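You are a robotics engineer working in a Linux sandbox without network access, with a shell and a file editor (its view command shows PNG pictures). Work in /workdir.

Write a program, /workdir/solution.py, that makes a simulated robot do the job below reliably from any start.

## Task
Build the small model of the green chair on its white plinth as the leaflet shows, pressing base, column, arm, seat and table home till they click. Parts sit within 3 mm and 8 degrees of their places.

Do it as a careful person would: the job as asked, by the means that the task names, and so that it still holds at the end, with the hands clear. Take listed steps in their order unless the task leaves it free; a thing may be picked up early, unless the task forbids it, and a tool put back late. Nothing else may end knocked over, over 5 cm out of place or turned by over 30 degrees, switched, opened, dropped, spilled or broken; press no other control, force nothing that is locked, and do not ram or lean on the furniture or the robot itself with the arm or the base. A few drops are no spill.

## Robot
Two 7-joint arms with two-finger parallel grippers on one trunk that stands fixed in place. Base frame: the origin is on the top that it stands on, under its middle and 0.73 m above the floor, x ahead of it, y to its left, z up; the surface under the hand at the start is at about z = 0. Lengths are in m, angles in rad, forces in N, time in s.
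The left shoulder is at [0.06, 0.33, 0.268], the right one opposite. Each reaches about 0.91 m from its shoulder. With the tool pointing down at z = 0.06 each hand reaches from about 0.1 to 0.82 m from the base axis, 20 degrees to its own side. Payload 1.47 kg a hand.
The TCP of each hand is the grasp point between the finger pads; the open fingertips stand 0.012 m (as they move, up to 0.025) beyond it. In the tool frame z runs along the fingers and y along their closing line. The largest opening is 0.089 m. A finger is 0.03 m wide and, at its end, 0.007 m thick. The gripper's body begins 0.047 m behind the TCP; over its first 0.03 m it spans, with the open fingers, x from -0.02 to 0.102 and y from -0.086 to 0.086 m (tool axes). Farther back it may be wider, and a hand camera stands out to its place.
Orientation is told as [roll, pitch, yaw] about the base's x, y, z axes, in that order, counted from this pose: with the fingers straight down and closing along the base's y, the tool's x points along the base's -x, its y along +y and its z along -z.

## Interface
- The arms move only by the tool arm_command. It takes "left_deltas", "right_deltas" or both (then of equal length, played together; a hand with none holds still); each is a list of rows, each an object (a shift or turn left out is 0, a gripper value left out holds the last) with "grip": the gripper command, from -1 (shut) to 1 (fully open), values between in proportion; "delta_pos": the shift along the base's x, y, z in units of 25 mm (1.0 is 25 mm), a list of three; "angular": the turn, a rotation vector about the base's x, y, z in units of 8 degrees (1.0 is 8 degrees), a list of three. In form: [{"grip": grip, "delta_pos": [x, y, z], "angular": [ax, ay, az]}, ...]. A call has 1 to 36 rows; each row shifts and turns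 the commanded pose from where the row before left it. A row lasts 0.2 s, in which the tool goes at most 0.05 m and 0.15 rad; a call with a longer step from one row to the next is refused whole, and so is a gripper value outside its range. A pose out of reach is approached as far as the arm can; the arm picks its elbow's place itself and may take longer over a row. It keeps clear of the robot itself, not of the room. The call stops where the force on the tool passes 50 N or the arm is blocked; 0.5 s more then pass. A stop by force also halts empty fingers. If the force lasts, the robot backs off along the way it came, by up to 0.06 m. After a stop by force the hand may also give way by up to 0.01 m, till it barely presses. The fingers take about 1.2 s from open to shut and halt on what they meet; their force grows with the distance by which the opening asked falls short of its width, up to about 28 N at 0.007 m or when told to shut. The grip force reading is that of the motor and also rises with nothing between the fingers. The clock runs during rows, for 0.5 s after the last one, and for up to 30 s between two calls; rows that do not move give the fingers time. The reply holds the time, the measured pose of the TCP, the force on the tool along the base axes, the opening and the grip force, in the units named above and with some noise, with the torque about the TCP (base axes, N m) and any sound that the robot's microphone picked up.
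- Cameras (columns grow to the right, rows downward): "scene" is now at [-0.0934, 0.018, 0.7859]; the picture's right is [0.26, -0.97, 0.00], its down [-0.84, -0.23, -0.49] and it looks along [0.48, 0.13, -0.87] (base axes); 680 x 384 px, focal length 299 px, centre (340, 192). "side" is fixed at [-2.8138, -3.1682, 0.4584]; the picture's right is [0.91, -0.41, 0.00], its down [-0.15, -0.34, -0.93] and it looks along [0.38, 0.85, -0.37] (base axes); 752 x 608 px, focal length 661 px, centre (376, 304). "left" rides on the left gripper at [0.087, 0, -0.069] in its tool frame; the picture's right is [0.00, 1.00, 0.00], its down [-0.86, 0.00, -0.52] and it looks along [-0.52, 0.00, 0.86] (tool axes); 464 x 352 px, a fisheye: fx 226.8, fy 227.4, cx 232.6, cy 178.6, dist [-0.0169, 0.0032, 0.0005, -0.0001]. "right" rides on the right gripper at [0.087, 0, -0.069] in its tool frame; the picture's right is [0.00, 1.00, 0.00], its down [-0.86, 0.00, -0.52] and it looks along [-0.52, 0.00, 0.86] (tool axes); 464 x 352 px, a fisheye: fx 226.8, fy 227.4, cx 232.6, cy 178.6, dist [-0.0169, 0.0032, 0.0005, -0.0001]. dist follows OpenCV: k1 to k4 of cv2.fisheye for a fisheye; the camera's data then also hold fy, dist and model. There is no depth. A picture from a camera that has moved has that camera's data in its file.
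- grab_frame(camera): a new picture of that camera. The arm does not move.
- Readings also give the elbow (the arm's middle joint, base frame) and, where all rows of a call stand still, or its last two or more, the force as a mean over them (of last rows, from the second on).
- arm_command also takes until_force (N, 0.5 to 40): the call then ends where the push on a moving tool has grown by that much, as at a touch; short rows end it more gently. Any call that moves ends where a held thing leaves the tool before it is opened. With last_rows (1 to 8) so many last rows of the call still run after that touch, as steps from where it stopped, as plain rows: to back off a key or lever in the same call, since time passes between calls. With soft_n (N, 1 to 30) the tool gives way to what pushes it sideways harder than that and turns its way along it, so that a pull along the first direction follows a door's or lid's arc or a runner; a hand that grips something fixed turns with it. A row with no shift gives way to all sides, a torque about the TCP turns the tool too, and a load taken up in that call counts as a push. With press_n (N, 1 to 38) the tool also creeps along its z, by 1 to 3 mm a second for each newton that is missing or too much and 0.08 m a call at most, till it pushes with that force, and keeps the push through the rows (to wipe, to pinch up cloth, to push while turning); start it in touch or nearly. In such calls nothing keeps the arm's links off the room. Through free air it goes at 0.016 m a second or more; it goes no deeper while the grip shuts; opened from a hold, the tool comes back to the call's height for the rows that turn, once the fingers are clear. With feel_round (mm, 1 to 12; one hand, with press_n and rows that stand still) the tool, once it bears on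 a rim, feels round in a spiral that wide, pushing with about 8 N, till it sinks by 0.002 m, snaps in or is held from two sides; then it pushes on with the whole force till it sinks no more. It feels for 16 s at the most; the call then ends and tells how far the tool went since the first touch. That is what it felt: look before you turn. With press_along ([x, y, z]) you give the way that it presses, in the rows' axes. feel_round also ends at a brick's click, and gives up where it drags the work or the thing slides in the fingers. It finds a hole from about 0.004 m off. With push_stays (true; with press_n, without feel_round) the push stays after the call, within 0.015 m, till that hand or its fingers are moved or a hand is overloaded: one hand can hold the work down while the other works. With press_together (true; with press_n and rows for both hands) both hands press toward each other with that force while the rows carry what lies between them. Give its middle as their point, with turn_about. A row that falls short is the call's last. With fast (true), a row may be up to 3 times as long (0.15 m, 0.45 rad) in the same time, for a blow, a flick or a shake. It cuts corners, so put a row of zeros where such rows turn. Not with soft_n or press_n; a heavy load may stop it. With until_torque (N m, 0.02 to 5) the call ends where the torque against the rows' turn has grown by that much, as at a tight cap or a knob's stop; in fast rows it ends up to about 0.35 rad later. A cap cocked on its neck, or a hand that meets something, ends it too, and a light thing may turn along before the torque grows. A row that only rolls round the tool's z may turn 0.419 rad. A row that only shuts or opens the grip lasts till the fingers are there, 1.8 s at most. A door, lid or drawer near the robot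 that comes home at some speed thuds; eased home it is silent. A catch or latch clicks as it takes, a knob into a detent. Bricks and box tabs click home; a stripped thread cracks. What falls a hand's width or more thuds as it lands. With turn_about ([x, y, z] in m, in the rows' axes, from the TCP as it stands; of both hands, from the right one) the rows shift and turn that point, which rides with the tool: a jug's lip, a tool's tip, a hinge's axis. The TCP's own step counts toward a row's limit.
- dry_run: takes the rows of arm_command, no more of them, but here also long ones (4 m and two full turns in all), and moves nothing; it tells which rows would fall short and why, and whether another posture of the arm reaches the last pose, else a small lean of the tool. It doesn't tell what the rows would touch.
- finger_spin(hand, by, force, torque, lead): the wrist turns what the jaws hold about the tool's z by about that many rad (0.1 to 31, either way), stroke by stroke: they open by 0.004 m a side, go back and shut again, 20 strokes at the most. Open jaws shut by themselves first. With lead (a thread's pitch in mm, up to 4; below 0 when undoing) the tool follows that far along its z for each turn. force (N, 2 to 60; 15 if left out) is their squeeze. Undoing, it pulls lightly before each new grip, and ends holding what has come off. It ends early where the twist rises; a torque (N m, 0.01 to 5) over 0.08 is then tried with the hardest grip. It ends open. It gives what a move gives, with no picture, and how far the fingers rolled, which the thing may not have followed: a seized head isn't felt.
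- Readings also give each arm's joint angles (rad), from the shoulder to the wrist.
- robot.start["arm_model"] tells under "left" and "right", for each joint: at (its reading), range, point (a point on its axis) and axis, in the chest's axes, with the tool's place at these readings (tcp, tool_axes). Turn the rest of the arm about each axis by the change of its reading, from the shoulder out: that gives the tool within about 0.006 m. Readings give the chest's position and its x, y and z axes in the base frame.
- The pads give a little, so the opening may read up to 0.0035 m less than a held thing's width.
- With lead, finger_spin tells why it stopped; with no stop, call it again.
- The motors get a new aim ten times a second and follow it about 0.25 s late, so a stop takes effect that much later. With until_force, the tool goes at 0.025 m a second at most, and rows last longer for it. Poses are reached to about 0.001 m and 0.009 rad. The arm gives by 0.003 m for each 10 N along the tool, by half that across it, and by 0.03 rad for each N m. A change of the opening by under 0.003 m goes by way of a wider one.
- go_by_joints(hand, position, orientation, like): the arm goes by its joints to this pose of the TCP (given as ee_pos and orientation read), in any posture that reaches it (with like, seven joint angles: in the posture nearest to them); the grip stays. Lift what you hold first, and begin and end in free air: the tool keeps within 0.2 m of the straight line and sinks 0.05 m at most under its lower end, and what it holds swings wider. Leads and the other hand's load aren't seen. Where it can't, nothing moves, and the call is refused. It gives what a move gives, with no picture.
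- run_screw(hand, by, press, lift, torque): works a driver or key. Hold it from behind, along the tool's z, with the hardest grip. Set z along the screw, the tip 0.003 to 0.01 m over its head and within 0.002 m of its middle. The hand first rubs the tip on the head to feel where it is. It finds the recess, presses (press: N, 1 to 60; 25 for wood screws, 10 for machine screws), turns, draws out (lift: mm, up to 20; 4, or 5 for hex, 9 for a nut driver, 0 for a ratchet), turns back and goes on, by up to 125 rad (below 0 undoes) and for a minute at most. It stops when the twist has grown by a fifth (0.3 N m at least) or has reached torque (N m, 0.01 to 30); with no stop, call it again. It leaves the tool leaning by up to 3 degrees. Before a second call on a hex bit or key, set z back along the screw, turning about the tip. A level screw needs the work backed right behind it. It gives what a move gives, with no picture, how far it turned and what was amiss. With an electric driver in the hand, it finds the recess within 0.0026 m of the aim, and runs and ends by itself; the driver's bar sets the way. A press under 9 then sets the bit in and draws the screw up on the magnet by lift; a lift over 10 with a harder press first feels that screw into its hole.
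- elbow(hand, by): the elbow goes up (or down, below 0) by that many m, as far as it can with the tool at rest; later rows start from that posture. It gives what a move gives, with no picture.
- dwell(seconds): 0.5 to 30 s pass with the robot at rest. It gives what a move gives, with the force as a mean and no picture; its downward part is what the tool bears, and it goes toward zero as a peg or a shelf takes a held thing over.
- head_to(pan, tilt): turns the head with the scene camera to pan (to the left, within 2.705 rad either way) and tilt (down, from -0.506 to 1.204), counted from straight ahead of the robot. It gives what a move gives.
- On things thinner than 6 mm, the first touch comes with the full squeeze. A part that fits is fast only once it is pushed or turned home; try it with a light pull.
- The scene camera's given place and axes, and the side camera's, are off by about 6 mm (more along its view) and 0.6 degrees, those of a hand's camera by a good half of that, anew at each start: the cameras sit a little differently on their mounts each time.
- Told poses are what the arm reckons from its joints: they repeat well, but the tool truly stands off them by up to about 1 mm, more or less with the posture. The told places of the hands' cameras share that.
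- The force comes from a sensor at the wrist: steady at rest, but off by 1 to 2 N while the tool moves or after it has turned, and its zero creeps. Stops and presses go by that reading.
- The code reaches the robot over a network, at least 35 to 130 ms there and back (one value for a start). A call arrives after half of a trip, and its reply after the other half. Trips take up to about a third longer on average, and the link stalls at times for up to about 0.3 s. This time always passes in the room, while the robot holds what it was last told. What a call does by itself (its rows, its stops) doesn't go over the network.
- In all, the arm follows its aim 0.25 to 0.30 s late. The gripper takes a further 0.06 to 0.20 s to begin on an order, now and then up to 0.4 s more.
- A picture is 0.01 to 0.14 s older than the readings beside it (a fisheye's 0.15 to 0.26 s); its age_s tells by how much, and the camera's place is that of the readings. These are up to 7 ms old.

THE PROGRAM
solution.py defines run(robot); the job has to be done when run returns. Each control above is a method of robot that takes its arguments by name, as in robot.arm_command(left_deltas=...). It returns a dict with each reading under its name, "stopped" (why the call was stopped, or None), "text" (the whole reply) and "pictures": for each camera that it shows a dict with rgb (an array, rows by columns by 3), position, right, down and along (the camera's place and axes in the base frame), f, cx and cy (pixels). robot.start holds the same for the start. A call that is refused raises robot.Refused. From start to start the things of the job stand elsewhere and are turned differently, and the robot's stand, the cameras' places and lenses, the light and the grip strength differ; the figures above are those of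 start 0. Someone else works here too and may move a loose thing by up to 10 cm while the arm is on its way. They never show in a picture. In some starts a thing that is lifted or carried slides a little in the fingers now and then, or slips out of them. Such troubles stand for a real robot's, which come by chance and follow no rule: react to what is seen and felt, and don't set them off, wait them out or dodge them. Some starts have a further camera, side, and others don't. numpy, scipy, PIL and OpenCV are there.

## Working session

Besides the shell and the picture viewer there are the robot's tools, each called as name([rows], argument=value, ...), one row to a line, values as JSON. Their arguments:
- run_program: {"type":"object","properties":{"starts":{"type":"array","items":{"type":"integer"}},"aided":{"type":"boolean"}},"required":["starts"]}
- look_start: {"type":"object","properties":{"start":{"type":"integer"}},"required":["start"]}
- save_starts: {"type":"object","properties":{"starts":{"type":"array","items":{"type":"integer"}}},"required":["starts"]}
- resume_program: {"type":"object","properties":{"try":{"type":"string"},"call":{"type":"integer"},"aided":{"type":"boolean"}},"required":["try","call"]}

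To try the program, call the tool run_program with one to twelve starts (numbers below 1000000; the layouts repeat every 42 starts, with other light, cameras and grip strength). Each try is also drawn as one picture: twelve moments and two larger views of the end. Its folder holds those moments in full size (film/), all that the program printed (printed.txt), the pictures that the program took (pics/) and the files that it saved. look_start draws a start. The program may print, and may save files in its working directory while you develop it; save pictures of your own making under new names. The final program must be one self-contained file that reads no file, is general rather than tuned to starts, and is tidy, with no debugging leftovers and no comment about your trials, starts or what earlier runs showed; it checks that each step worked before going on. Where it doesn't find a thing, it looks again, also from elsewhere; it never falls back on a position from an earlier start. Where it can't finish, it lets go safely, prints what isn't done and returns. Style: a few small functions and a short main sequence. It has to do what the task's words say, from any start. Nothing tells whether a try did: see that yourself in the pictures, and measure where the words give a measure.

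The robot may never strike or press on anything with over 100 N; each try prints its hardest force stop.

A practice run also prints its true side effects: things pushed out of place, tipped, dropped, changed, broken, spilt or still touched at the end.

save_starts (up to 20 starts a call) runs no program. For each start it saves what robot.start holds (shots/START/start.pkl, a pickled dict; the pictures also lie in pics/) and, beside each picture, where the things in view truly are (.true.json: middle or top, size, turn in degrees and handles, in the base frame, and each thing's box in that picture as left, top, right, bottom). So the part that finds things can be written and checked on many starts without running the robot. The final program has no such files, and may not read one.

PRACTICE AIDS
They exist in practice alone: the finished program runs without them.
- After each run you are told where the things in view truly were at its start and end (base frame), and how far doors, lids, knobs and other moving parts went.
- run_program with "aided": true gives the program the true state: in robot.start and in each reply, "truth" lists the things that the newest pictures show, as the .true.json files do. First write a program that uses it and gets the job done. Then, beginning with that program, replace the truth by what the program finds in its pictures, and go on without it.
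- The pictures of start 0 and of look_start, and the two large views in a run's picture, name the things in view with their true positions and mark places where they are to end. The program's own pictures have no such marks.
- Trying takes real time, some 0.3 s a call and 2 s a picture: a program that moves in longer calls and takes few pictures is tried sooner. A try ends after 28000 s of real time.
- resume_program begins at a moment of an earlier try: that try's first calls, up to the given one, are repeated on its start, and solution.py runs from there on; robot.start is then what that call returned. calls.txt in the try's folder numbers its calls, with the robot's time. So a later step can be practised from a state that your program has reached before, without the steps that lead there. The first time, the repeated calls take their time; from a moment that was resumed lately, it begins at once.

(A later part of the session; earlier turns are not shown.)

```bash
cd /workdir && ls && wc -l src/* && cat src/d_arm.py
```

```text
dev.py
ed.py
exp.py
fake.py
fitparts.py
fitseat.py
lg.sh
lib0.py
lib1.py
lib2.py
log.txt
mk.sh
mkexp.sh
off.py
pics
runs
shots
shots.pkl
show.py
solution.py
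src
start0
sv.py
swings.txt
tfind.py
tmp
tools_sheet.py
tplan.py
tr.py
truth.py
vis0.py
why.py
  101 src/a_geom.py
  127 src/b_shape.py
  200 src/c_view.py
  211 src/d_arm.py
  222 src/e_parts.py
  249 src/f_find.py
  147 src/g_robot.py
  101 src/h_plan.py
  126 src/i_look.py
  204 src/j_job.py
 1688 total
# ---------------------------------------------------------------- arm kinematics

# Spheres (x, y, z, radius in mm from the shoulder) round each link of the left arm at zero joint angles.
LINK_SPHERES = [
    [(0, 0, -280, 64), (0, 0, -210, 50), (0, 0, -160, 50), (0, 0, -110, 50), (0, 0, -55, 52), (0, 0, 0, 62)],
    [(0, -50, 0, 52), (0, -85, 0, 52), (0, -90, 55, 48), (0, -80, 110, 52), (0, -40, 115, 52), (0, 0, 125, 58),
     (0, 0, 175, 48)],
    [(0, 0, 220, 50), (20, 0, 260, 52), (52, 0, 293, 54), (52, 40, 293, 46)],
    [(52, 82, 293, 48), (15, 85, 335, 44), (-22, 80, 375, 48), (-25, 40, 380, 46), (-25, 0, 385, 52),
     (-25, 0, 440, 45)],
    [(-25, 0, 490, 44), (-25, 0, 535, 44), (-25, 30, 585, 40), (-25, 42, 635, 44)],
    [(-25, -10, 635, 43), (-25, -50, 635, 45), (-65, -35, 635, 45), (-101, 0, 630, 52), (-101, 0, 680, 43),
     (-101, 0, 720, 43)]]
MAST = np.array([(-0.01, 0, z, 0.06 if z < 0.13 else 0.04) for z in np.arange(0, 0.75, 0.04)] + [(-0.06, 0, 0.78, 0.11)])
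# The angles within which each joint is kept, and about how far it moves the hand for each radian.
USUAL = np.array([(-1.9, 1.9), (-9, 9), (-1.9, 1.9), (-9, 9), (-9, 9), (0.15, 9), (-9, 9)])
LEVERS = np.array([0.5, 0.5, 0.4, 0.5, 0.3, 0.3, 0.12])
ARM_GAP, ROOM = 0.018, 0.015
TRAVEL_GAPS = np.array([0.022, 0.025, 0.035])  # for the arm, the hand and its load


class Arm:
    """Kinematics of one 7-joint arm: spherical shoulder, offset elbow and offset wrist."""

    def __init__(self, model, chest):
        self.axes = unit(np.array(model["axis"]))
        self.points = np.array(model["point"]) + chest
        self.tool = shift(model["tcp"] + chest)
        self.tool[:3, :3] = np.array(model["tool_axes"]).T
        self.limits = np.array(model["range"])
        self.range = np.clip(self.limits + [0.12, -0.12], USUAL[:, :1], USUAL[:, 1:])
        links = self.links(-np.array(model["at"]))
        self.points = np.array([apply(link, p[None])[0] for link, p in zip(links, self.points)])
        self.axes = np.round([link[:3, :3] @ axis for link, axis in zip(links, self.axes)])
        self.tool = links[6] @ self.tool
        self.tool[:3, :3] = np.round(self.tool[:3, :3])
        self.link = np.repeat(range(6), [len(spheres) for spheres in LINK_SPHERES])
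        self.body = np.concatenate(LINK_SPHERES) * MM * [1, np.sign(self.points[0, 1]), 1, 1]
        self.body[:, :3] += self.points[0]

    def links(self, joints):
        """Displacement of each link from the zero posture, shape (..., 7, 4, 4)."""
        joints = np.asarray(joints)
        links = np.zeros(joints.shape + (4, 4))
        turns = Rotation.from_rotvec((joints[..., None] * self.axes).reshape(-1, 3)).as_matrix()
        links[..., :3, :3] = turns.reshape(joints.shape + (3, 3))
        links[..., :3, 3] = self.points - (links[..., :3, :3] @ self.points[..., None])[..., 0]
        links[..., 3, 3] = 1
        for k in range(1, 7):
            links[..., k, :, :] = links[..., k - 1, :, :] @ links[..., k, :, :]
        return links

    def pose(self, joints):
        return self.links(joints)[..., 6, :, :] @ self.tool

    def spheres(self, joints):
        centres = apply(self.links(joints)[..., self.link, :, :], self.body[:, None, :3])[..., 0, :]
        return np.concatenate([centres, self.body[:, 3:] + 0 * centres[..., :1]], -1)

    def postures(self, pose, margin=0.12):
        """Elbow-up postures that reach a pose, one for each sampled angle of the last joint."""
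        shoulder, elbow, wrist, flange = self.points[[0, 3, 5, 6]]
        upper, lower = elbow - shoulder, wrist - elbow
        sign = self.axes.sum(1)
        q7 = np.linspace(*self.limits[6], 701)
        last = pose @ inv(self.tool)
        r6 = last[:3, :3] @ Rotation.from_rotvec(-q7[:, None] * self.axes[6]).as_matrix()
        reach = apply(last, flange[None]) + r6 @ (wrist - flange) - shoulder
        bend = (dot(reach, reach) - upper @ upper - lower @ lower) / (2 * norm(upper) * norm(lower))
        q4 = np.arccos(np.clip(bend, -1, 1)) + np.arctan2(upper[0], upper[2]) - np.arctan2(lower[0], lower[2])
        r4 = Rotation.from_rotvec(q4[:, None] * Y).as_matrix()
        line, aim = unit(upper + r4 @ lower), unit(reach)
        across, axis6 = np.cross(line, Y), r6[:, :, 1]
        side = axis6 - aim * dot(aim, axis6)[:, None]
        cos = -dot(r4[:, :, 2], line) * dot(aim, axis6) / (dot(r4[:, :, 2], across) * norm(side) + 1e-12)
        up = np.cross(aim, unit(side))
        swivel = cos[:, None] * unit(side) + (np.sqrt(np.clip(1 - cos ** 2, 0, 1)) * np.sign(up[:, 2]))[:, None] * up
        swivel = unit(swivel)
        r3 = np.stack([aim, np.cross(swivel, aim), swivel], 2) @ np.stack([line, 0 * line + Y, across], 1)
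        rest = np.swapaxes(r3 @ r4, 1, 2) @ r6
        q5, q6 = np.arctan2(-rest[:, 0, 1], rest[:, 1, 1]), np.arctan2(-rest[:, 2, 0], rest[:, 2, 2])
        found = []
        for s in (1, -1):
            q1, q3 = np.arctan2(s * r3[:, 1, 2], s * r3[:, 0, 2]), np.arctan2(s * r3[:, 2, 1], -s * r3[:, 2, 0])
            q2 = s * np.arccos(np.clip(r3[:, 2, 2], -1, 1))
            joints = np.column_stack([q1, q2, q3, q4, q5, q6, q7 * sign[6]]) * sign
            inside = ((joints > self.limits[:, 0] + margin) & (joints < self.limits[:, 1] - margin)).all(1)
            found.append(joints[inside & (abs(bend) < 1) & (abs(cos) < 1) & (np.maximum(abs(q1), abs(q3)) < 1.9) & (joints[:, 5] > 0.15)])
        found = np.concatenate(found)
        return found[np.unique(np.cumsum(norm(np.diff(found, axis=0, prepend=0))) // 0.12, True)[1]]


# ---------------------------------------------------------------- keeping clear

def within(columns, corners, margin):
    """Those points, given as columns, that are in or near the box round some corners."""
    low, high = np.float32([corners.min(0) - margin, corners.max(0) + margin])[..., None]
    return columns.compress(((columns > low) & (columns < high)).all(0), 1)


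class Surroundings:
    """What one arm has to keep clear of: walls (planes), things (points) and robot parts (spheres)."""

    def __init__(self, arm, walls, points, spheres):
        self.arm, self.walls, self.spheres = arm, walls, spheres
        self.points, self.tree = points.T.astype(np.float32, order="C"), cKDTree(thinned(points, 7 * MM), compact_nodes=False)

    def wall_gap(self, points):
        return (points @ self.walls[:, :3].T + self.walls[:, 3]).min(-1)

    def sphere_gap(self, points):
        return (cdist(points.reshape(-1, 3), self.spheres[:, :3]) - self.spheres[:, 3]).min(1).reshape(points.shape[:-1])

    def arm_gap(self, joints):
        """Least clearance of the moving links in each posture."""
        spheres = self.arm.spheres(joints)
        centres, radii = spheres[..., self.arm.link > 0, :3], spheres[..., self.arm.link > 0, 3]
        gap = np.minimum(self.wall_gap(centres), self.tree.query(centres, distance_upper_bound=0.1)[0])
        gap = (np.minimum(np.minimum(gap, centres[..., 2]), self.sphere_gap(centres) - 0.015) - radii).min(-1)
        wrist, base = spheres[..., self.arm.link > 4, None, :], spheres[..., None, self.arm.link < 2, :]
        own = norm(wrist[..., :3] - base[..., :3]) - wrist[..., 3] - base[..., 3]
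        return np.minimum(gap, own.min((-1, -2)) - 0.005)

    def thing_gaps(self, pose, opening, margin=ROOM):
        """How far the points of things near the gripper are from it."""
        shape, local = gripper(opening), inv(pose).astype(np.float32)
        near = local[:3, :3] @ within(self.points, apply(pose, shape.corners), margin) + local[:3, 3:]
        gaps = [(planes[:, :3] @ within(near, hull.points, margin) + planes[:, 3:]).max(0)
                for hull, planes in zip(shape.hulls, shape.faces)]
        return np.concatenate(gaps)

    def hand_gap(self, pose, opening, joints=None, margin=ROOM):
        """Least clearance of the gripper; the robot itself counts as nearer than it is."""
        corners, spheres = apply(pose, gripper(opening).corners), self.spheres
        if joints is not None:
            spheres = np.r_[spheres, self.arm.spheres(joints)[self.arm.link < 5]]
        gap = min(self.wall_gap(corners).min(), corners[:, 2].min(),
                  (gripper(opening).tree.query(apply(inv(pose), spheres[:, :3]), distance_upper_bound=0.17)[0] - spheres[:, 3]).min() - 0.036)
        return self.thing_gaps(pose, opening, margin).min(initial=gap) if gap > 0 else gap

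    def load_gap(self, points):
        gap = np.minimum(self.tree.query(points, distance_upper_bound=0.04)[0], points[:, 2])
        return min(gap.min(), self.wall_gap(points).min(), self.sphere_gap(points).min())

    def strain(self, joints, gaps):
        """How awkward postures are: the elbow to the side, joints near their limits, links near something."""
        low, high = self.arm.limits.T + [[0.4, 0.4, 0.4, 0.4, 0.4, 2.4, 0.4], [-0.4, -0.4, -0.4, -0.75, -0.4, -0.4, -0.4]]
        return (2 * self.arm.links(joints)[..., 2, 2, 1] ** 2 + 0.1 * joints[..., 2] ** 2 + 0.1 * joints[..., 4] ** 2
                + 600 * np.maximum(0.06 - gaps, 0) ** 2 + 3 * norm(joints - np.clip(joints, low, high)) ** 2)

    def postures(self, pose, opening, near=None, roomy=False):
        """Clear postures for a pose, the most comfortable first; if `roomy`, only those with room to spare."""
        if self.hand_gap(pose, opening) > roomy * ROOM and len(joints := self.arm.postures(pose)):
            gaps = self.arm_gap(joints)
            strain = self.strain(joints, gaps)
            order = np.argsort(strain + (0 if near is None else 0.05 * norm(joints - near) ** 2))
            usable = (gaps > ARM_GAP + roomy * ROOM) & (strain * roomy < 1.2)
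            yield from (q for q in joints[order[usable[order]]][:24:3] if self.hand_gap(pose, opening, q) > roomy * 0.005)

    def like(self, pose, opening, joints):
        """The clear posture for a pose that is much like a given one, if there is one."""
        found = sorted(self.arm.postures(pose, 0.05), key=lambda q: norm(q - joints))[:4]
        yield from itertools.islice((q for q in found if norm(q - joints) < 0.8 and self.arm_gap(q) > 0.7 * ARM_GAP
                                     and self.hand_gap(pose, opening, q) > 0), 1)

    def slack(self, joints, opening, load):
        """Clearances of arm, hand and load, up to what travelling needs."""
        pose = self.arm.pose(joints)
        gaps = [self.arm_gap(joints), self.hand_gap(pose, opening, joints, TRAVEL_GAPS[1]),
                self.load_gap(apply(pose, load)) if len(load) else 1]
        return np.minimum(gaps, TRAVEL_GAPS)

    def route(self, start, goal, opening, load):
        """Postures that lead from start to goal through free air. Ways branch out from either end till two meet."""
        slack = functools.cache(lambda *joints: self.slack(np.array(joints), opening, load))

        def free(a, b):
            """Only near its ends may a stretch be as tight as those are."""
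            length = norm((a - b) * LEVERS)
            shares = RANDOM.permutation(np.linspace(0, 1, int(length / 0.012) + 3))[:, None]
            steps = a + (b - a) * shares
            near_a, near_b = (slack(*end) + 0.04 * ramp(way * length, 0.04, 0.25) for end, way in ((a, shares), (b, 1 - shares)))
            needs = np.minimum(np.minimum(near_a, near_b), TRAVEL_GAPS) - 2 * MM
            return (self.arm_gap(steps) >= needs[:, 0]).all() and all((slack(*q) >= need).all() for q, need in zip(steps, needs))

        ways, others, way = [], [[goal]], [start]
        for _ in range(600):
            if len(way) == 1 or (slack(*way[-1]) >= np.minimum(slack(*way[-2]), 0.7 * TRAVEL_GAPS)).all() and free(*way[-2:]):
                other = min(others, key=lambda other: norm((other[-1] - way[-1]) * LEVERS))
                if free(way[-1], other[-1]):
                    return shortened(way + other[::-1] if way[0] is start else other + way[::-1], free)
                ways.append(way)
            if len(ways) > len(others) or RANDOM.random() < 0.3:
                ways, others = others, ways
            way = ways[RANDOM.integers(len(ways))]
            way = way + [self.stopover(way[-1], others[-1][-1])]
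        return None

    def stopover(self, joints, toward):
        """A random posture, either with the hand drawn back and raised, or on the way toward another."""
        size = RANDOM.random()
        step = RANDOM.uniform((-0.1, -0.1, 0), (0.1, 0.1, 0.35)) * size
        if RANDOM.random() < 0.5 and len(found := self.arm.postures(shift(step) @ behind(self.arm.pose(joints), 0.1 * size))):
            return found[norm((found - joints) * LEVERS).argmin()]
        return np.clip(joints + ((toward - joints) * RANDOM.random(7) + RANDOM.normal(0, 0.3, 7)) * size, *self.arm.range.T)


def shortened(way, free):
    """The stops after the first on a way, without those that can be skipped."""
    far = next((k for k in range(len(way) - 1, 1, -1) if free(way[0], way[k])), 1)
    return [way[far]] + shortened(way[far:], free) if len(way) > 1 else []
```

```bash
cd /workdir && cat src/g_robot.py
```

```text
# ---------------------------------------------------------------- the robot

class Rig:
    """The robot, with its newest readings and with what it knows of the room."""

    def __init__(self, robot):
        self.robot, self.reading, self.clicks = robot, robot.start, 0
        chest = np.array(robot.start["chest position"])
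        self.arms = {hand: Arm(robot.start["arm_model"][hand], chest) for hand in HANDS}
        self.cameras = {hand: Camera(robot.start["pictures"][hand]) for hand in HANDS}
        self.aim = {hand: self.pose(hand) for hand in HANDS}
        self.things, self.built, self.loads, self.parked = [], {}, {}, {}
        self.walls, self.model, self.moved, self.bumps = None, None, "right", 0

    def call(self, control, **arguments):
        self.reading = getattr(self.robot, control)(**arguments)
        self.clicks += "snap" in str(self.reading.get("heard"))
        for hand, (part, grasp) in list(self.loads.items()):
            part.pose = self.pose(hand) @ inv(grasp)
            if self.opening(hand) < 1.5 * MM:
                del self.loads[hand]
                part.pose, part.sure = shift(-Z * part.points()[:, 2].min()) @ part.pose, 0
                raise Failed(f"the {part.name} slipped out of the fingers")
        return self.reading["stopped"]

    def pose(self, hand):
        pose = shift(self.reading[hand + "_ee_pos"])
        pose[:3, :3] = Rotation.from_euler("xyz", self.reading[hand + "_orientation"]).as_matrix() * [-1, 1, -1]
        return pose

    def joints(self, hand):
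        return np.array(self.reading[hand + "_joint angles"])

    def opening(self, hand):
        return self.reading[hand + "_grip_width"]

    def force(self, hand):
        return np.array(self.reading[hand + "_contact_force"])

    def others(self, *without):
        return [thing for thing in self.things if thing not in without and thing.pose is not None]

    def surroundings(self, hand, without=(), other_parked=False):
        """What is in a hand's way."""
        other, arm = OTHER[hand], self.arms[OTHER[hand]]
        joints = self.parked[other] if other_parked else self.joints(other)
        points = [thing.points() for thing in self.others(*without, *self.loads.get(hand, [])[:1])]
        points.append(apply(arm.pose(joints), gripper(self.opening(other)).points))
        return Surroundings(self.arms[hand], self.walls, np.concatenate(points), np.r_[MAST, arm.spheres(joints)])

    def load_points(self, hand):
        if hand not in self.loads:
            return np.zeros((0, 3))
        thing, grasp = self.loads[hand]
        return apply(inv(grasp), thinned(thing.shape.points, 8 * MM))

    def travel(self, hand, poses, like=None):
        """Go through free air to the first of some poses to which there is a way; tells whether there was one."""
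        room, opening = self.surroundings(hand), self.opening(hand)
        goals = (goal for pose in poses for goal in itertools.islice(
            room.postures(pose, opening, self.joints(hand), True) if like is None else room.like(pose, opening, like), 1))
        for goal in itertools.islice(goals, 5):
            for _ in range(3):
                route = room.route(self.joints(hand), goal, opening, self.load_points(hand))
                if route is None:
                    log("no route", hand, self.joints(hand), goal)
                    break
                if all(self.swing(hand, joints) for joints in route):
                    return True
                room.spheres = room.spheres + [0, 0, 0, 0.01]
        return False

    def swing(self, hand, goal):
        """One straight stretch in joint space, halved where it bows out far. Where that is refused, rows go part of it."""
        start, self.moved = self.joints(hand), hand
        places = self.arms[hand].pose(np.linspace(start, goal, 9))[:, :3, 3]
        bow = norm(places - np.linspace(places[0], places[-1], 9)).max()
        if bow > 0.12 or places[:, 2].min() < places[[0, -1], 2].min() - 0.03:
            return self.swing(hand, (start + goal) / 2) and self.swing(hand, goal)
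        for share in np.linspace(0, 1, int(norm(goal - start) / 0.4) + 2)[1:]:
            if self.take_posture(hand, goal):
                break
            if self.slide(hand, self.arms[hand].pose(start + (goal - start) * share)):
                return False
        if self.reading["stopped"]:
            self.bumps += 1
            self.walls[:2, 3] -= 0.015
            self.take_posture(hand, start)
            raise Failed("an arm met something on its way")
        return True

    def take_posture(self, hand, joints):
        pose = self.arms[hand].pose(joints)
        orientation = Rotation.from_matrix(pose[:3, :3] * [-1, 1, -1]).as_euler("xyz")
        try:
            self.move(hand, pose, "go_by_joints", {"hand": hand, "position": pose[:3, 3].tolist(),
                                                   "orientation": orientation.tolist(), "like": joints.tolist()})
        except self.robot.Refused:
            log("refused", hand, self.joints(hand), joints, str(__import__("sys").exc_info()[1])[-120:])
            return False
        return True

    def move(self, hand, pose, control, arguments):
        try:
            self.call(control, **arguments)
        finally:
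            self.aim[hand] = self.pose(hand) if self.reading["stopped"] or distance(self.pose(hand), pose) > 3 * MM else pose

    def slide(self, hand, pose, step=0.015, **limits):
        """Go to a pose in a straight line; tells whether something stopped the hand."""
        way, swing = (pose - self.aim[hand])[:3, 3], rotvec(pose @ inv(self.aim[hand]))
        count = int(np.clip(np.ceil(max(norm(way) / step, norm(swing) / 0.1)), 1, 36))
        row = {"delta_pos": (way / count / 0.025).tolist(), "angular": (swing / count / (8 * DEG)).tolist()}
        self.move(hand, pose, "arm_command", {hand + "_deltas": [row] * count, **limits})
        return self.aim[hand] is not pose

    def nudge(self, hand, way, step=0.015, **limits):
        return self.slide(hand, shift(way) @ self.aim[hand], step, **limits)

    def grip(self, hand, opening):
        self.call("arm_command", **{hand + "_deltas": [{"grip": float(np.clip(opening / WIDE * 2 - 1, -1, 1))}]})
        return self.opening(hand)

    def view(self, hand, picture):
        view, other = View(picture, self.cameras[hand]), OTHER[hand]
        own = self.arms[hand].spheres(self.joints(hand))[self.arms[hand].link < 5]
        view.mask_robot([(gripper(self.opening(h)), self.pose(h)) for h in HANDS],
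                        np.r_[MAST, own, self.arms[other].spheres(self.joints(other))])
        return view

    def picture(self, hand):
        """A view from a hand at rest, which also tells where exactly the hand has come to stand."""
        self.call("dwell", seconds=0.5)
        view = self.view(hand, self.robot.grab_frame(camera=hand)["pictures"][hand])
        self.aim[hand] = shift((view.told @ inv(CAMERA) - self.pose(hand))[:3, 3] / 2) @ self.pose(hand)
        return view

    def park(self, *hands):
        """Hold hands open and high in front of their shoulders, with their cameras looking down."""
        for hand in sorted(hands, key=lambda hand: hand != self.moved) * 2:
            pose = pointing_down(self.arms[hand].points[0] + (0.36, -0.03, 0.26), np.pi, 20 * DEG)
            if abs(self.pose(hand) - pose).max() < 0.02 or self.travel(hand, [pose], self.parked.get(hand)):
                self.parked.setdefault(hand, self.joints(hand))
                if self.opening(hand) < 0.08 and hand not in self.loads:
                    self.grip(hand, WIDE)
```

```bash
cd /workdir && cat src/a_geom.py src/b_shape.py src/c_view.py
```

```text
import collections
import contextlib
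import functools
import itertools

import cv2
import numpy as np
from scipy import ndimage
from scipy.optimize import least_squares
from scipy.spatial import ConvexHull, cKDTree
from scipy.spatial.distance import cdist
from scipy.spatial.transform import Rotation

MM = 1e-3
DEG = np.pi / 180
X, Y, Z = np.eye(3)
HANDS = ("left", "right")
OTHER = {"left": "right", "right": "left"}
WIDE = 0.089  # the largest opening
SPARE = 0.01  # how much wider than a part the fingers open
LIFT = 0.045
ROUND = 24  # so many turns stand for any turn of a round part
RANDOM = np.random.default_rng(0)


class Failed(Exception):
    """A step did not work out."""


# ---------------------------------------------------------------- poses (4 x 4 matrices)

def shift(*xyz):
    pose = np.eye(4)
    pose[:3, 3] = np.ravel(xyz)
    return pose


def turn(vector):
    pose = np.eye(4)
    pose[:3, :3] = cv2.Rodrigues(np.asarray(vector, float))[0]
    return pose


def inv(pose):
    return np.linalg.inv(pose)


def apply(pose, points):
    return points @ np.swapaxes(pose[..., :3, :3], -1, -2) + pose[..., None, :3, 3]


def norm(vectors):
    return np.sqrt(dot(vectors, vectors))


def unit(vectors):
    return vectors / (norm(vectors)[..., None] + 1e-12)


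def dot(a, b):
    return np.einsum("...i,...i", a, b)


def distance(pose, other):
    return norm((pose - other)[:3, 3])


def rotvec(pose):
    return Rotation.from_matrix(pose[..., :3, :3]).as_rotvec()


def tool_pose(place, along, closing):
    """Tool at a place, with its fingers along one direction and closing along another."""
    pose = shift(place)
    z = unit(np.asarray(along, float))
    y = unit(closing - z * dot(z, np.asarray(closing, float)))
    pose[:3, :3] = np.column_stack([np.cross(y, z), y, z])
    return pose


def behind(tool, way=0.05):
    return tool @ shift(-Z * way)


def above(pose, way=LIFT):
    return shift(Z * way) @ pose


def turns(pose, count):
    return pose @ np.array([turn(Z * k * 2 * np.pi / count) for k in range(count)])


def half_turns(point, axes):
    """About some axes through a point (mm)."""
    return [shift(np.multiply(point, MM)) @ turn(unit(axis) * np.pi) @ shift(np.multiply(point, -MM)) for axis in axes]


def pointing_down(place, yaw, pitch=0.0):
    return shift(place) @ turn(Z * yaw) @ turn(Y * (np.pi + pitch))


# ---------------------------------------------------------------- shapes

def box(x, y, z):
    return np.array(list(itertools.product(x, y, z)), float)


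def lathe(profile, at=(0, 0), sides=16):
    """Solid of revolution about a vertical axis, from (radius, height) pairs."""
    angles = np.arange(sides) * 2 * np.pi / sides
    return np.array([(at[0] + r * np.cos(a), at[1] + r * np.sin(a), z) for r, z in profile for a in angles])


def post(radius, bottom, top, at=(0, 0)):
    return lathe([(radius, bottom), (radius, top)], at)


def rod(start, end, radius):
    frame = tool_pose(start, np.subtract(end, start), np.array([0.3, 0.9, 0.1]))
    return apply(frame, lathe([(radius, 0), (radius, norm(np.subtract(end, start)))], sides=12))


def thinned(points, spacing):
    return points[np.unique(np.round(points / spacing).astype(np.int64) @ [1, 1 << 20, 1 << 40], True)[1]]


def surface_points(hull, spacing):
    points = []
    for corners in hull.points[hull.simplices]:
        n = int(np.ceil(norm(corners - np.roll(corners, 1, 0)).max() / spacing * 1.4))
        u, v = np.triu_indices(n + 1)
        points.append(np.column_stack([u, v - u, n - v]) / n @ corners)
    return np.concatenate(points)


def edge_points(hull, spacing):
    """Rows of (point, edge direction, normal of one face, normal of the other face)."""
    rows = []
    for face, neighbours in enumerate(hull.neighbors):
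        for other in neighbours[neighbours > face]:
            n1, n2 = hull.equations[[face, other], :3]
            a, b = hull.points[list(set(hull.simplices[face]) & set(hull.simplices[other]))]
            n = max(1, round(norm(b - a) / spacing)) if n1 @ n2 < 0.99999 else 0
            rows += [(a + (b - a) * (k + 0.5) / n, b - a, n1, n2) for k in range(n)]
    return np.array(rows)


class Shape:
    """A rigid body of convex pieces (corner lists in mm). `plain` pieces lack the body's colour."""

    def __init__(self, pieces, plain=(), spacing=2.5):
        self.hulls = [ConvexHull(np.asarray(piece) * MM) for piece in [*pieces, *plain]]
        self.coloured, self.spacing = len(pieces), spacing * MM
        self.corners = np.concatenate([hull.points for hull in self.hulls])
        self.middle = (self.corners.min(0) + self.corners.max(0)) / 2
        self.radius = norm(self.corners - self.middle).max()
        self.faces = [np.unique(hull.equations.round(6), axis=0) for hull in self.hulls]
        self.planes, self.starts = np.concatenate(self.faces), np.cumsum([0] + [len(planes) for planes in self.faces[:-1]])

    def points(self):
        faces = [surface_points(hull, self.spacing) for hull in self.hulls]
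        return thinned(np.concatenate([self.corners] + faces), self.spacing)

    def tree(self):
        return cKDTree(self.points)

    def edges(self):
        return np.concatenate([edge_points(hull, self.spacing) for hull in self.hulls[:self.coloured]])

    def distance(self, points):
        """Lower bound of the distance of each point; negative inside."""
        flat = points.reshape(-1, 3).T
        heights = [(planes[:, :3] @ flat + planes[:, 3:]).max(0) for planes in self.faces]
        return np.min(heights, 0).reshape(points.shape[:-1])

    def depth(self, eye, rays, pose=np.eye(4)):
        """Distance along each ray to its first hit; infinite for a miss."""
        eye, rays, depth = (eye - pose[:3, 3]) @ pose[:3, :3], rays @ pose[:3, :3], np.full(len(rays), np.inf)
        near = rays @ (self.middle - eye) > np.emath.sqrt(norm(self.middle - eye) ** 2 - self.radius ** 2).real
        near |= norm(self.middle - eye) < self.radius
        if not near.any():
            return depth
        slope = (self.planes[:, :3] @ rays[near].T + 1e-12).astype(np.float32)
        cross = -(self.planes[:, :3] @ eye + self.planes[:, 3]).astype(np.float32)[:, None] / slope
        enter = np.maximum.reduceat(np.where(slope < 0, cross, -np.inf), self.starts)
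        leave = np.minimum.reduceat(np.where(slope > 0, cross, np.inf), self.starts)
        depth[near] = np.where((enter < leave) & (enter > 0), enter, np.inf).min(0)
        return depth

    def outline(self, eye, pixel):
        """Points of the outline seen from an eye, and the outward direction at each."""
        point, edge, n1, n2 = self.edges.transpose(1, 0, 2)
        rim = dot(point - eye, n1) * dot(point - eye, n2) < 0
        point, out = point[rim], unit(np.cross(edge[rim], point[rim] - eye))
        out *= np.sign(dot(out, (n1 + n2)[rim]))[:, None]
        for step in (0.4, 2.5):
            free = np.isinf(self.depth(eye, unit(point - eye) + out * pixel * step))
            point, out = point[free], out[free]
        return point, out


def fingertip(opening):
    """How far the fingertips stand beyond the TCP."""
    return np.interp(opening, [0, 0.03, 0.06, 0.089], [0.0245, 0.0245, 0.0205, 0.012])


@functools.cache
def gripper_shape(opening_mm):
    """The gripper without the very tips of its fingers, which may come to touch what a part lies on."""
    half, tip = opening_mm / 2, fingertip(opening_mm * MM) / MM - 1.5
    knuckle = np.interp(opening_mm, [0, 30, 89], [-36, -44, -62])
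    finger = [np.r_[box((-15, 15), (half, half + 7), [tip]), box((-15, 15), (half, half + 13), (tip - 42, tip - 12))],
              np.r_[box((-13, 13), (half, half + 13), (tip - 42, -60)),
                    box((-9, 9), [min(half + 50, 87)], (knuckle, knuckle - 15))]]
    body = [box((-33, 33), (-51, 51), (-110, -45)), lathe([(44, -160), (48, -100)], sides=8),
            box((-62, -30), (-20, 20), (-124, -78)),
            [(x, y, z) for x, z in [(71, -77), (88, -64), (101, -64), (112, -85), (92, -100), (35, -128), (35, -108)]
             for y in (-18, 18)]]
    return Shape(finger + [piece * [1, -1, 1] for piece in finger] + body, spacing=8)


def gripper(opening):
    return gripper_shape(round(opening / MM))


# ---------------------------------------------------------------- pictures

CAMERA = tool_pose((0.0866, 0, -0.069), (-0.5175, 0, 0.8557), (-0.8557, 0, -0.5175))
PIXEL = 1 / 227


def looking(eye, target, roll=0.0):
    """The tool's pose that shows a target to its camera, a little to the side away from the fingers."""
    return tool_pose(eye, target - eye, Z) @ turn(Z * roll) @ turn(X * -0.12) @ inv(CAMERA)


def ramp(values, zero, one):
    return np.clip((values - zero) / (one - zero), 0, 1)


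def tones(rgb):
    """How well colours (white balanced, the bench's brightness being 1) match each named tone."""
    light = np.log(rgb + 0.06)
    red, blue, light = light[..., 0] - light[..., 1], light[..., 2] - light[..., 1], light[..., 1]
    warmth = red - blue
    match = {"green": ramp(-blue - 1.9 * np.maximum(red, -0.05), 0.15, 0.45),
             "red": ramp(red - 0.5 * abs(blue), 0.15, 0.4), "blue": ramp(warmth + np.maximum(red, 0) * 3, -0.08, -0.28)}
    rest = 1 - np.maximum.reduce(list(match.values()))
    match["dark"] = rest * ramp(light + 3 * np.maximum(warmth, 0.05), 0.75, -0.15)
    match["black"] = match["dark"] * ramp(light, -0.15, -0.5)
    match["white"] = rest * ramp(warmth, 0.26, 0.12) * ramp(light, -0.3, 0.2)
    match["wood"] = (rest - match["dark"]) * ramp(warmth, 0.14, 0.28)
    match["grey"] = rest - match["wood"]
    match["oak"] = rest * ramp(warmth + 0.1 * light, 0.32, 0.52)
    return match


def sample(image, pixels):
    flat = np.resize(pixels.astype(np.float32), (pixels.size // 2000 + 1, 1000, 2))
    values = cv2.remap(image, flat, None, cv2.INTER_LINEAR).reshape((-1,) + image.shape[2:])
    return values[:pixels.size // 2].reshape(pixels.shape[:-1] + image.shape[2:])


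class Camera:
    """How a hand's camera sits on its mount, and its colour cast. The open, dark grey pads give a first measure."""

    def __init__(self, picture):
        self.mount, self.white = np.eye(4), np.full(3, np.median(picture["rgb"]), np.float32)
        view = View(picture, self)
        view.told = CAMERA
        pad = box((-15.4, 13.5), (44.9, 53), (-26, 11.5))
        pads = Thing("pads", Shape([pad, pad * [1, -1, 1]]), "dark")
        error = fit(pads, np.eye(4), [view], reaches=(16, 12, 7, 4, 2, 2), doubt=(0.01, 1e-5))
        self.mount = inv(CAMERA) @ inv(error) @ CAMERA
        faces = box(np.arange(-8, 8), (-45, 45), np.arange(-18, 4)) * MM
        self.white = sample(picture["rgb"], view.project(faces)).mean(0) * [2.3, 2.35, 2.3]

    def balanced(self, rgb):
        """A picture without colour cast, in which the bench's brightness is 1."""
        rgb = cv2.GaussianBlur((rgb / self.white).astype(np.float32), (0, 0), 0.6)
        wood = (abs(rgb[..., 0] / (rgb[..., 2] + 0.01) - 1.7) < 0.4) & (rgb[..., 1] > 0.2)
        return rgb / np.percentile(rgb[wood, 1], 60) if wood.mean() > 0.05 else rgb


class View:
    """A picture of a hand's fisheye camera. `clear` marks where it shows nothing of the robot; `free` is how far."""

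    def __init__(self, picture, camera):
        self.camera, self.told = camera, tool_pose(picture["position"], picture["along"], picture["down"])
        self.focal, self.centre = np.array([picture["f"], picture["fy"]]), np.array([picture["cx"], picture["cy"]])
        self.bend = [*picture["dist"][::-1], 1]
        self.grey, self.rgb = cv2.cvtColor(picture["rgb"], cv2.COLOR_RGB2GRAY), camera.balanced(picture["rgb"])
        self.clear = cv2.circle(np.zeros(self.grey.shape, np.float32), self.centre.astype(int), 226, 1, -1)
        self.free = 9 * self.clear

    @property
    def pose(self):
        return self.told @ self.camera.mount

    @property
    def eye(self):
        return self.pose[:3, 3]

    def project(self, points):
        local = apply(inv(self.pose), points)
        radius = np.hypot(local[..., 0], local[..., 1]) + 1e-12
        angle = np.arctan2(radius, local[..., 2])
        scale = angle * np.polyval(self.bend, np.minimum(angle, 1.5) ** 2) / radius
        return local[..., :2] * scale[..., None] * self.focal + self.centre

    def shows(self, points):
        return sample(self.clear, self.project(np.atleast_2d(points))).mean()

    def rays(self, pixels):
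        """Directions in the camera's own frame."""
        flat = (pixels - self.centre) / self.focal
        angle = norm(flat)
        for _ in range(4):
            angle = norm(flat) / np.polyval(self.bend, angle ** 2)
        return np.concatenate([unit(flat) * np.sin(angle)[..., None], np.cos(angle)[..., None]], -1)

    def pixel_rays(self):
        """Directions in the base frame through every other pixel."""
        return self.rays(np.mgrid[:self.grey.shape[1]:2, :self.grey.shape[0]:2].T + 0.5) @ self.pose[:3, :3].T

    def mask_robot(self, grippers, spheres):
        rays, centres = self.pixel_rays(), spheres[:, :3] - self.eye
        rims = np.sqrt(np.maximum(dot(centres, centres) - spheres[:, 3] ** 2, 0)).astype(np.float32)
        free = np.where(rays @ centres.T > rims, rims, 9).min(-1)
        for shape, pose in grippers:
            free *= np.isinf(shape.depth(self.eye, rays.reshape(-1, 3), pose)).reshape(free.shape)
        self.free = self.clear * cv2.erode(free.repeat(2, 0).repeat(2, 1), np.ones((3, 3)), borderValue=0)
        self.clear = (self.free == 9).astype(np.float32)


def matched_corners(views):
    """Rows of (view, other view) and the two rays of each feature that is seen in both."""
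    sift, found, pairs, rays = cv2.SIFT_create(contrastThreshold=0.015, enable_precise_upscale=True), [], [], []
    for view in views:
        keys, codes = sift.detectAndCompute(view.grey, cv2.erode(view.clear.astype(np.uint8), np.ones((9, 9))))
        found.append((view.rays(np.array([key.pt for key in keys])), np.sqrt(codes / codes.sum(1, keepdims=True))))
    for (i, (rays1, codes1)), (j, (rays2, codes2)) in itertools.combinations(enumerate(found), 2):
        unlike = np.sqrt(np.maximum(1 - codes1 @ codes2.T, 0))
        best, (first, second) = unlike.argmin(1), np.sort(unlike)[:, :2].T
        sure = (first < 0.75 * second) & (unlike.argmin(0)[best] == np.arange(len(best)))
        if norm(views[i].eye - views[j].eye) > 0.02:
            pairs += [(i, j)] * sure.sum()
            rays += zip(rays1[sure], rays2[best[sure]])
    return np.array(pairs), np.array(rays)


def calibrate(camera, views):
    """Find how a camera sits on its mount: rays to one feature from two places have to meet."""
    views = [view for view in views if view.camera is camera]
    told, (pairs, rays) = np.array([view.told for view in views]), matched_corners(views)

    def misses(error):
        poses = (told @ shift(error[:3] * MM) @ turn(error[3:] * PIXEL))[pairs]
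        a, b = (poses[..., :3, :3] @ rays[..., None])[..., 0].transpose(1, 0, 2)
        base = poses[:, 0, :3, 3] - poses[:, 1, :3, 3]
        miss = dot(np.cross(base, a), b) / np.hypot(norm(np.cross(base, a)), norm(np.cross(base, b)))
        return np.r_[miss / PIXEL, error * 0.03]

    error = np.zeros(6)
    for scale in (3, 1, 0.3):
        error = least_squares(misses, error, loss="cauchy", f_scale=scale).x
    camera.mount = shift(error[:3] * MM) @ turn(error[3:] * PIXEL)


# ---------------------------------------------------------------- fitting outlines

FREE, LEVEL = (0.02, 0.5), (0.01, 0.01, 1e-6, 1e-6, 1e-6, 0.02)


def outline_errors(thing, pose, view, reach, others):
    """Points of a thing's outline, their outward directions, how far out the picture's edge lies, and how clearly."""
    points, out = thing.shape.outline(apply(inv(pose), view.eye[None])[0], PIXEL)
    points, out = apply(pose, points), out @ pose[:3, :3].T
    pixels, ranges = view.project(points), norm(points - view.eye)
    across = view.project(points + out * PIXEL * ranges[:, None]) - pixels
    shown = sample(view.free, pixels[:, None] + across[:, None] * [[-2], [2]]).min(1, initial=9) > ranges
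    for other in others:
        shown &= other.shape.depth(view.eye, unit(points - view.eye), other.pose) > ranges - 0.004
    steps = np.arange(-reach - 2, reach + 2.1, 0.5)
    colours = sample(view.rgb, pixels[shown, None] + across[shown, None] * steps[:, None])
    tone, inner = tones(colours)[thing.tone], np.arange(3, len(steps) - 3)
    contrast = norm(colours[:, inner + 1] - colours[:, inner - 1])
    fall = np.maximum(tone[:, inner - 3] - tone[:, inner + 3], 0)
    strength = np.minimum(contrast / (norm(colours[:, inner]) + 0.3) * 8, 1.5) * (fall + 0.15 * tone[:, inner - 3])
    before, peak, after = contrast[:, :-2], contrast[:, 1:-1], contrast[:, 2:]
    strength = strength[:, 1:-1] * (peak >= before) * (peak > after)
    offset = steps[4:-4] + 0.25 * (after - before) / np.maximum(2 * peak - before - after, 1e-6)
    best = np.arange(len(tone)), (strength / (1 + (steps[4:-4] / reach) ** 2)).argmax(1)
    return points[shown], out[shown], np.clip(offset[best], -reach, reach), ramp(strength[best], 0.03, 0.35)


def fit(thing, pose, views, others=(), reaches=(7, 5, 3, 2, 2), doubt=FREE, axes=np.eye(3)):
    """Move a pose till the outline lies on the edges in the pictures. `doubt` (m, rad) is how far it may be off.

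    Each picture's own place is taken to be a little off too, most of all along its line of sight.
    """
    moved, axes = np.zeros(6), np.kron(np.eye(2), axes)
    for reach in reaches:
        middle, stiffness = thing.middle(pose), axes / np.repeat(doubt, 6 // len(doubt)) ** 2 @ axes.T
        pull = -stiffness @ moved
        for view in views:
            points, out, errors, clarity = outline_errors(thing, pose, view, reach, others)
            rates = np.c_[out, np.cross(points - middle, out)] / (PIXEL * norm(points - view.eye))[:, None]
            weights = clarity / (1 + (errors / (0.4 * reach)) ** 2)
            own, sight = rates.T * weights @ rates, unit(middle - view.eye)
            play = np.linalg.inv(np.eye(3) * (0.5 * MM) ** 2 + np.outer(sight, sight) * (6 * MM) ** 2)
            share = np.eye(6) - own[:, :3] @ np.linalg.solve(own[:3, :3] + play, np.eye(3, 6))
            stiffness, pull = stiffness + share @ own, pull + share @ (rates.T * weights @ errors)
        step = np.linalg.solve(stiffness, pull)
        pose, moved = shift(middle + step[:3]) @ turn(step[3:]) @ shift(-middle) @ pose, moved + step
    return pose


def agreement(thing, pose, views, others=()):
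    """The share of the outline that lies on edges in the pictures."""
    found = [outline_errors(thing, pose, view, 2, others)[2:] for view in views]
    errors, clarity = np.concatenate(found, axis=1)
    return (clarity * ramp(abs(errors), 2, 0.7)).sum() / (len(errors) + 5)
```

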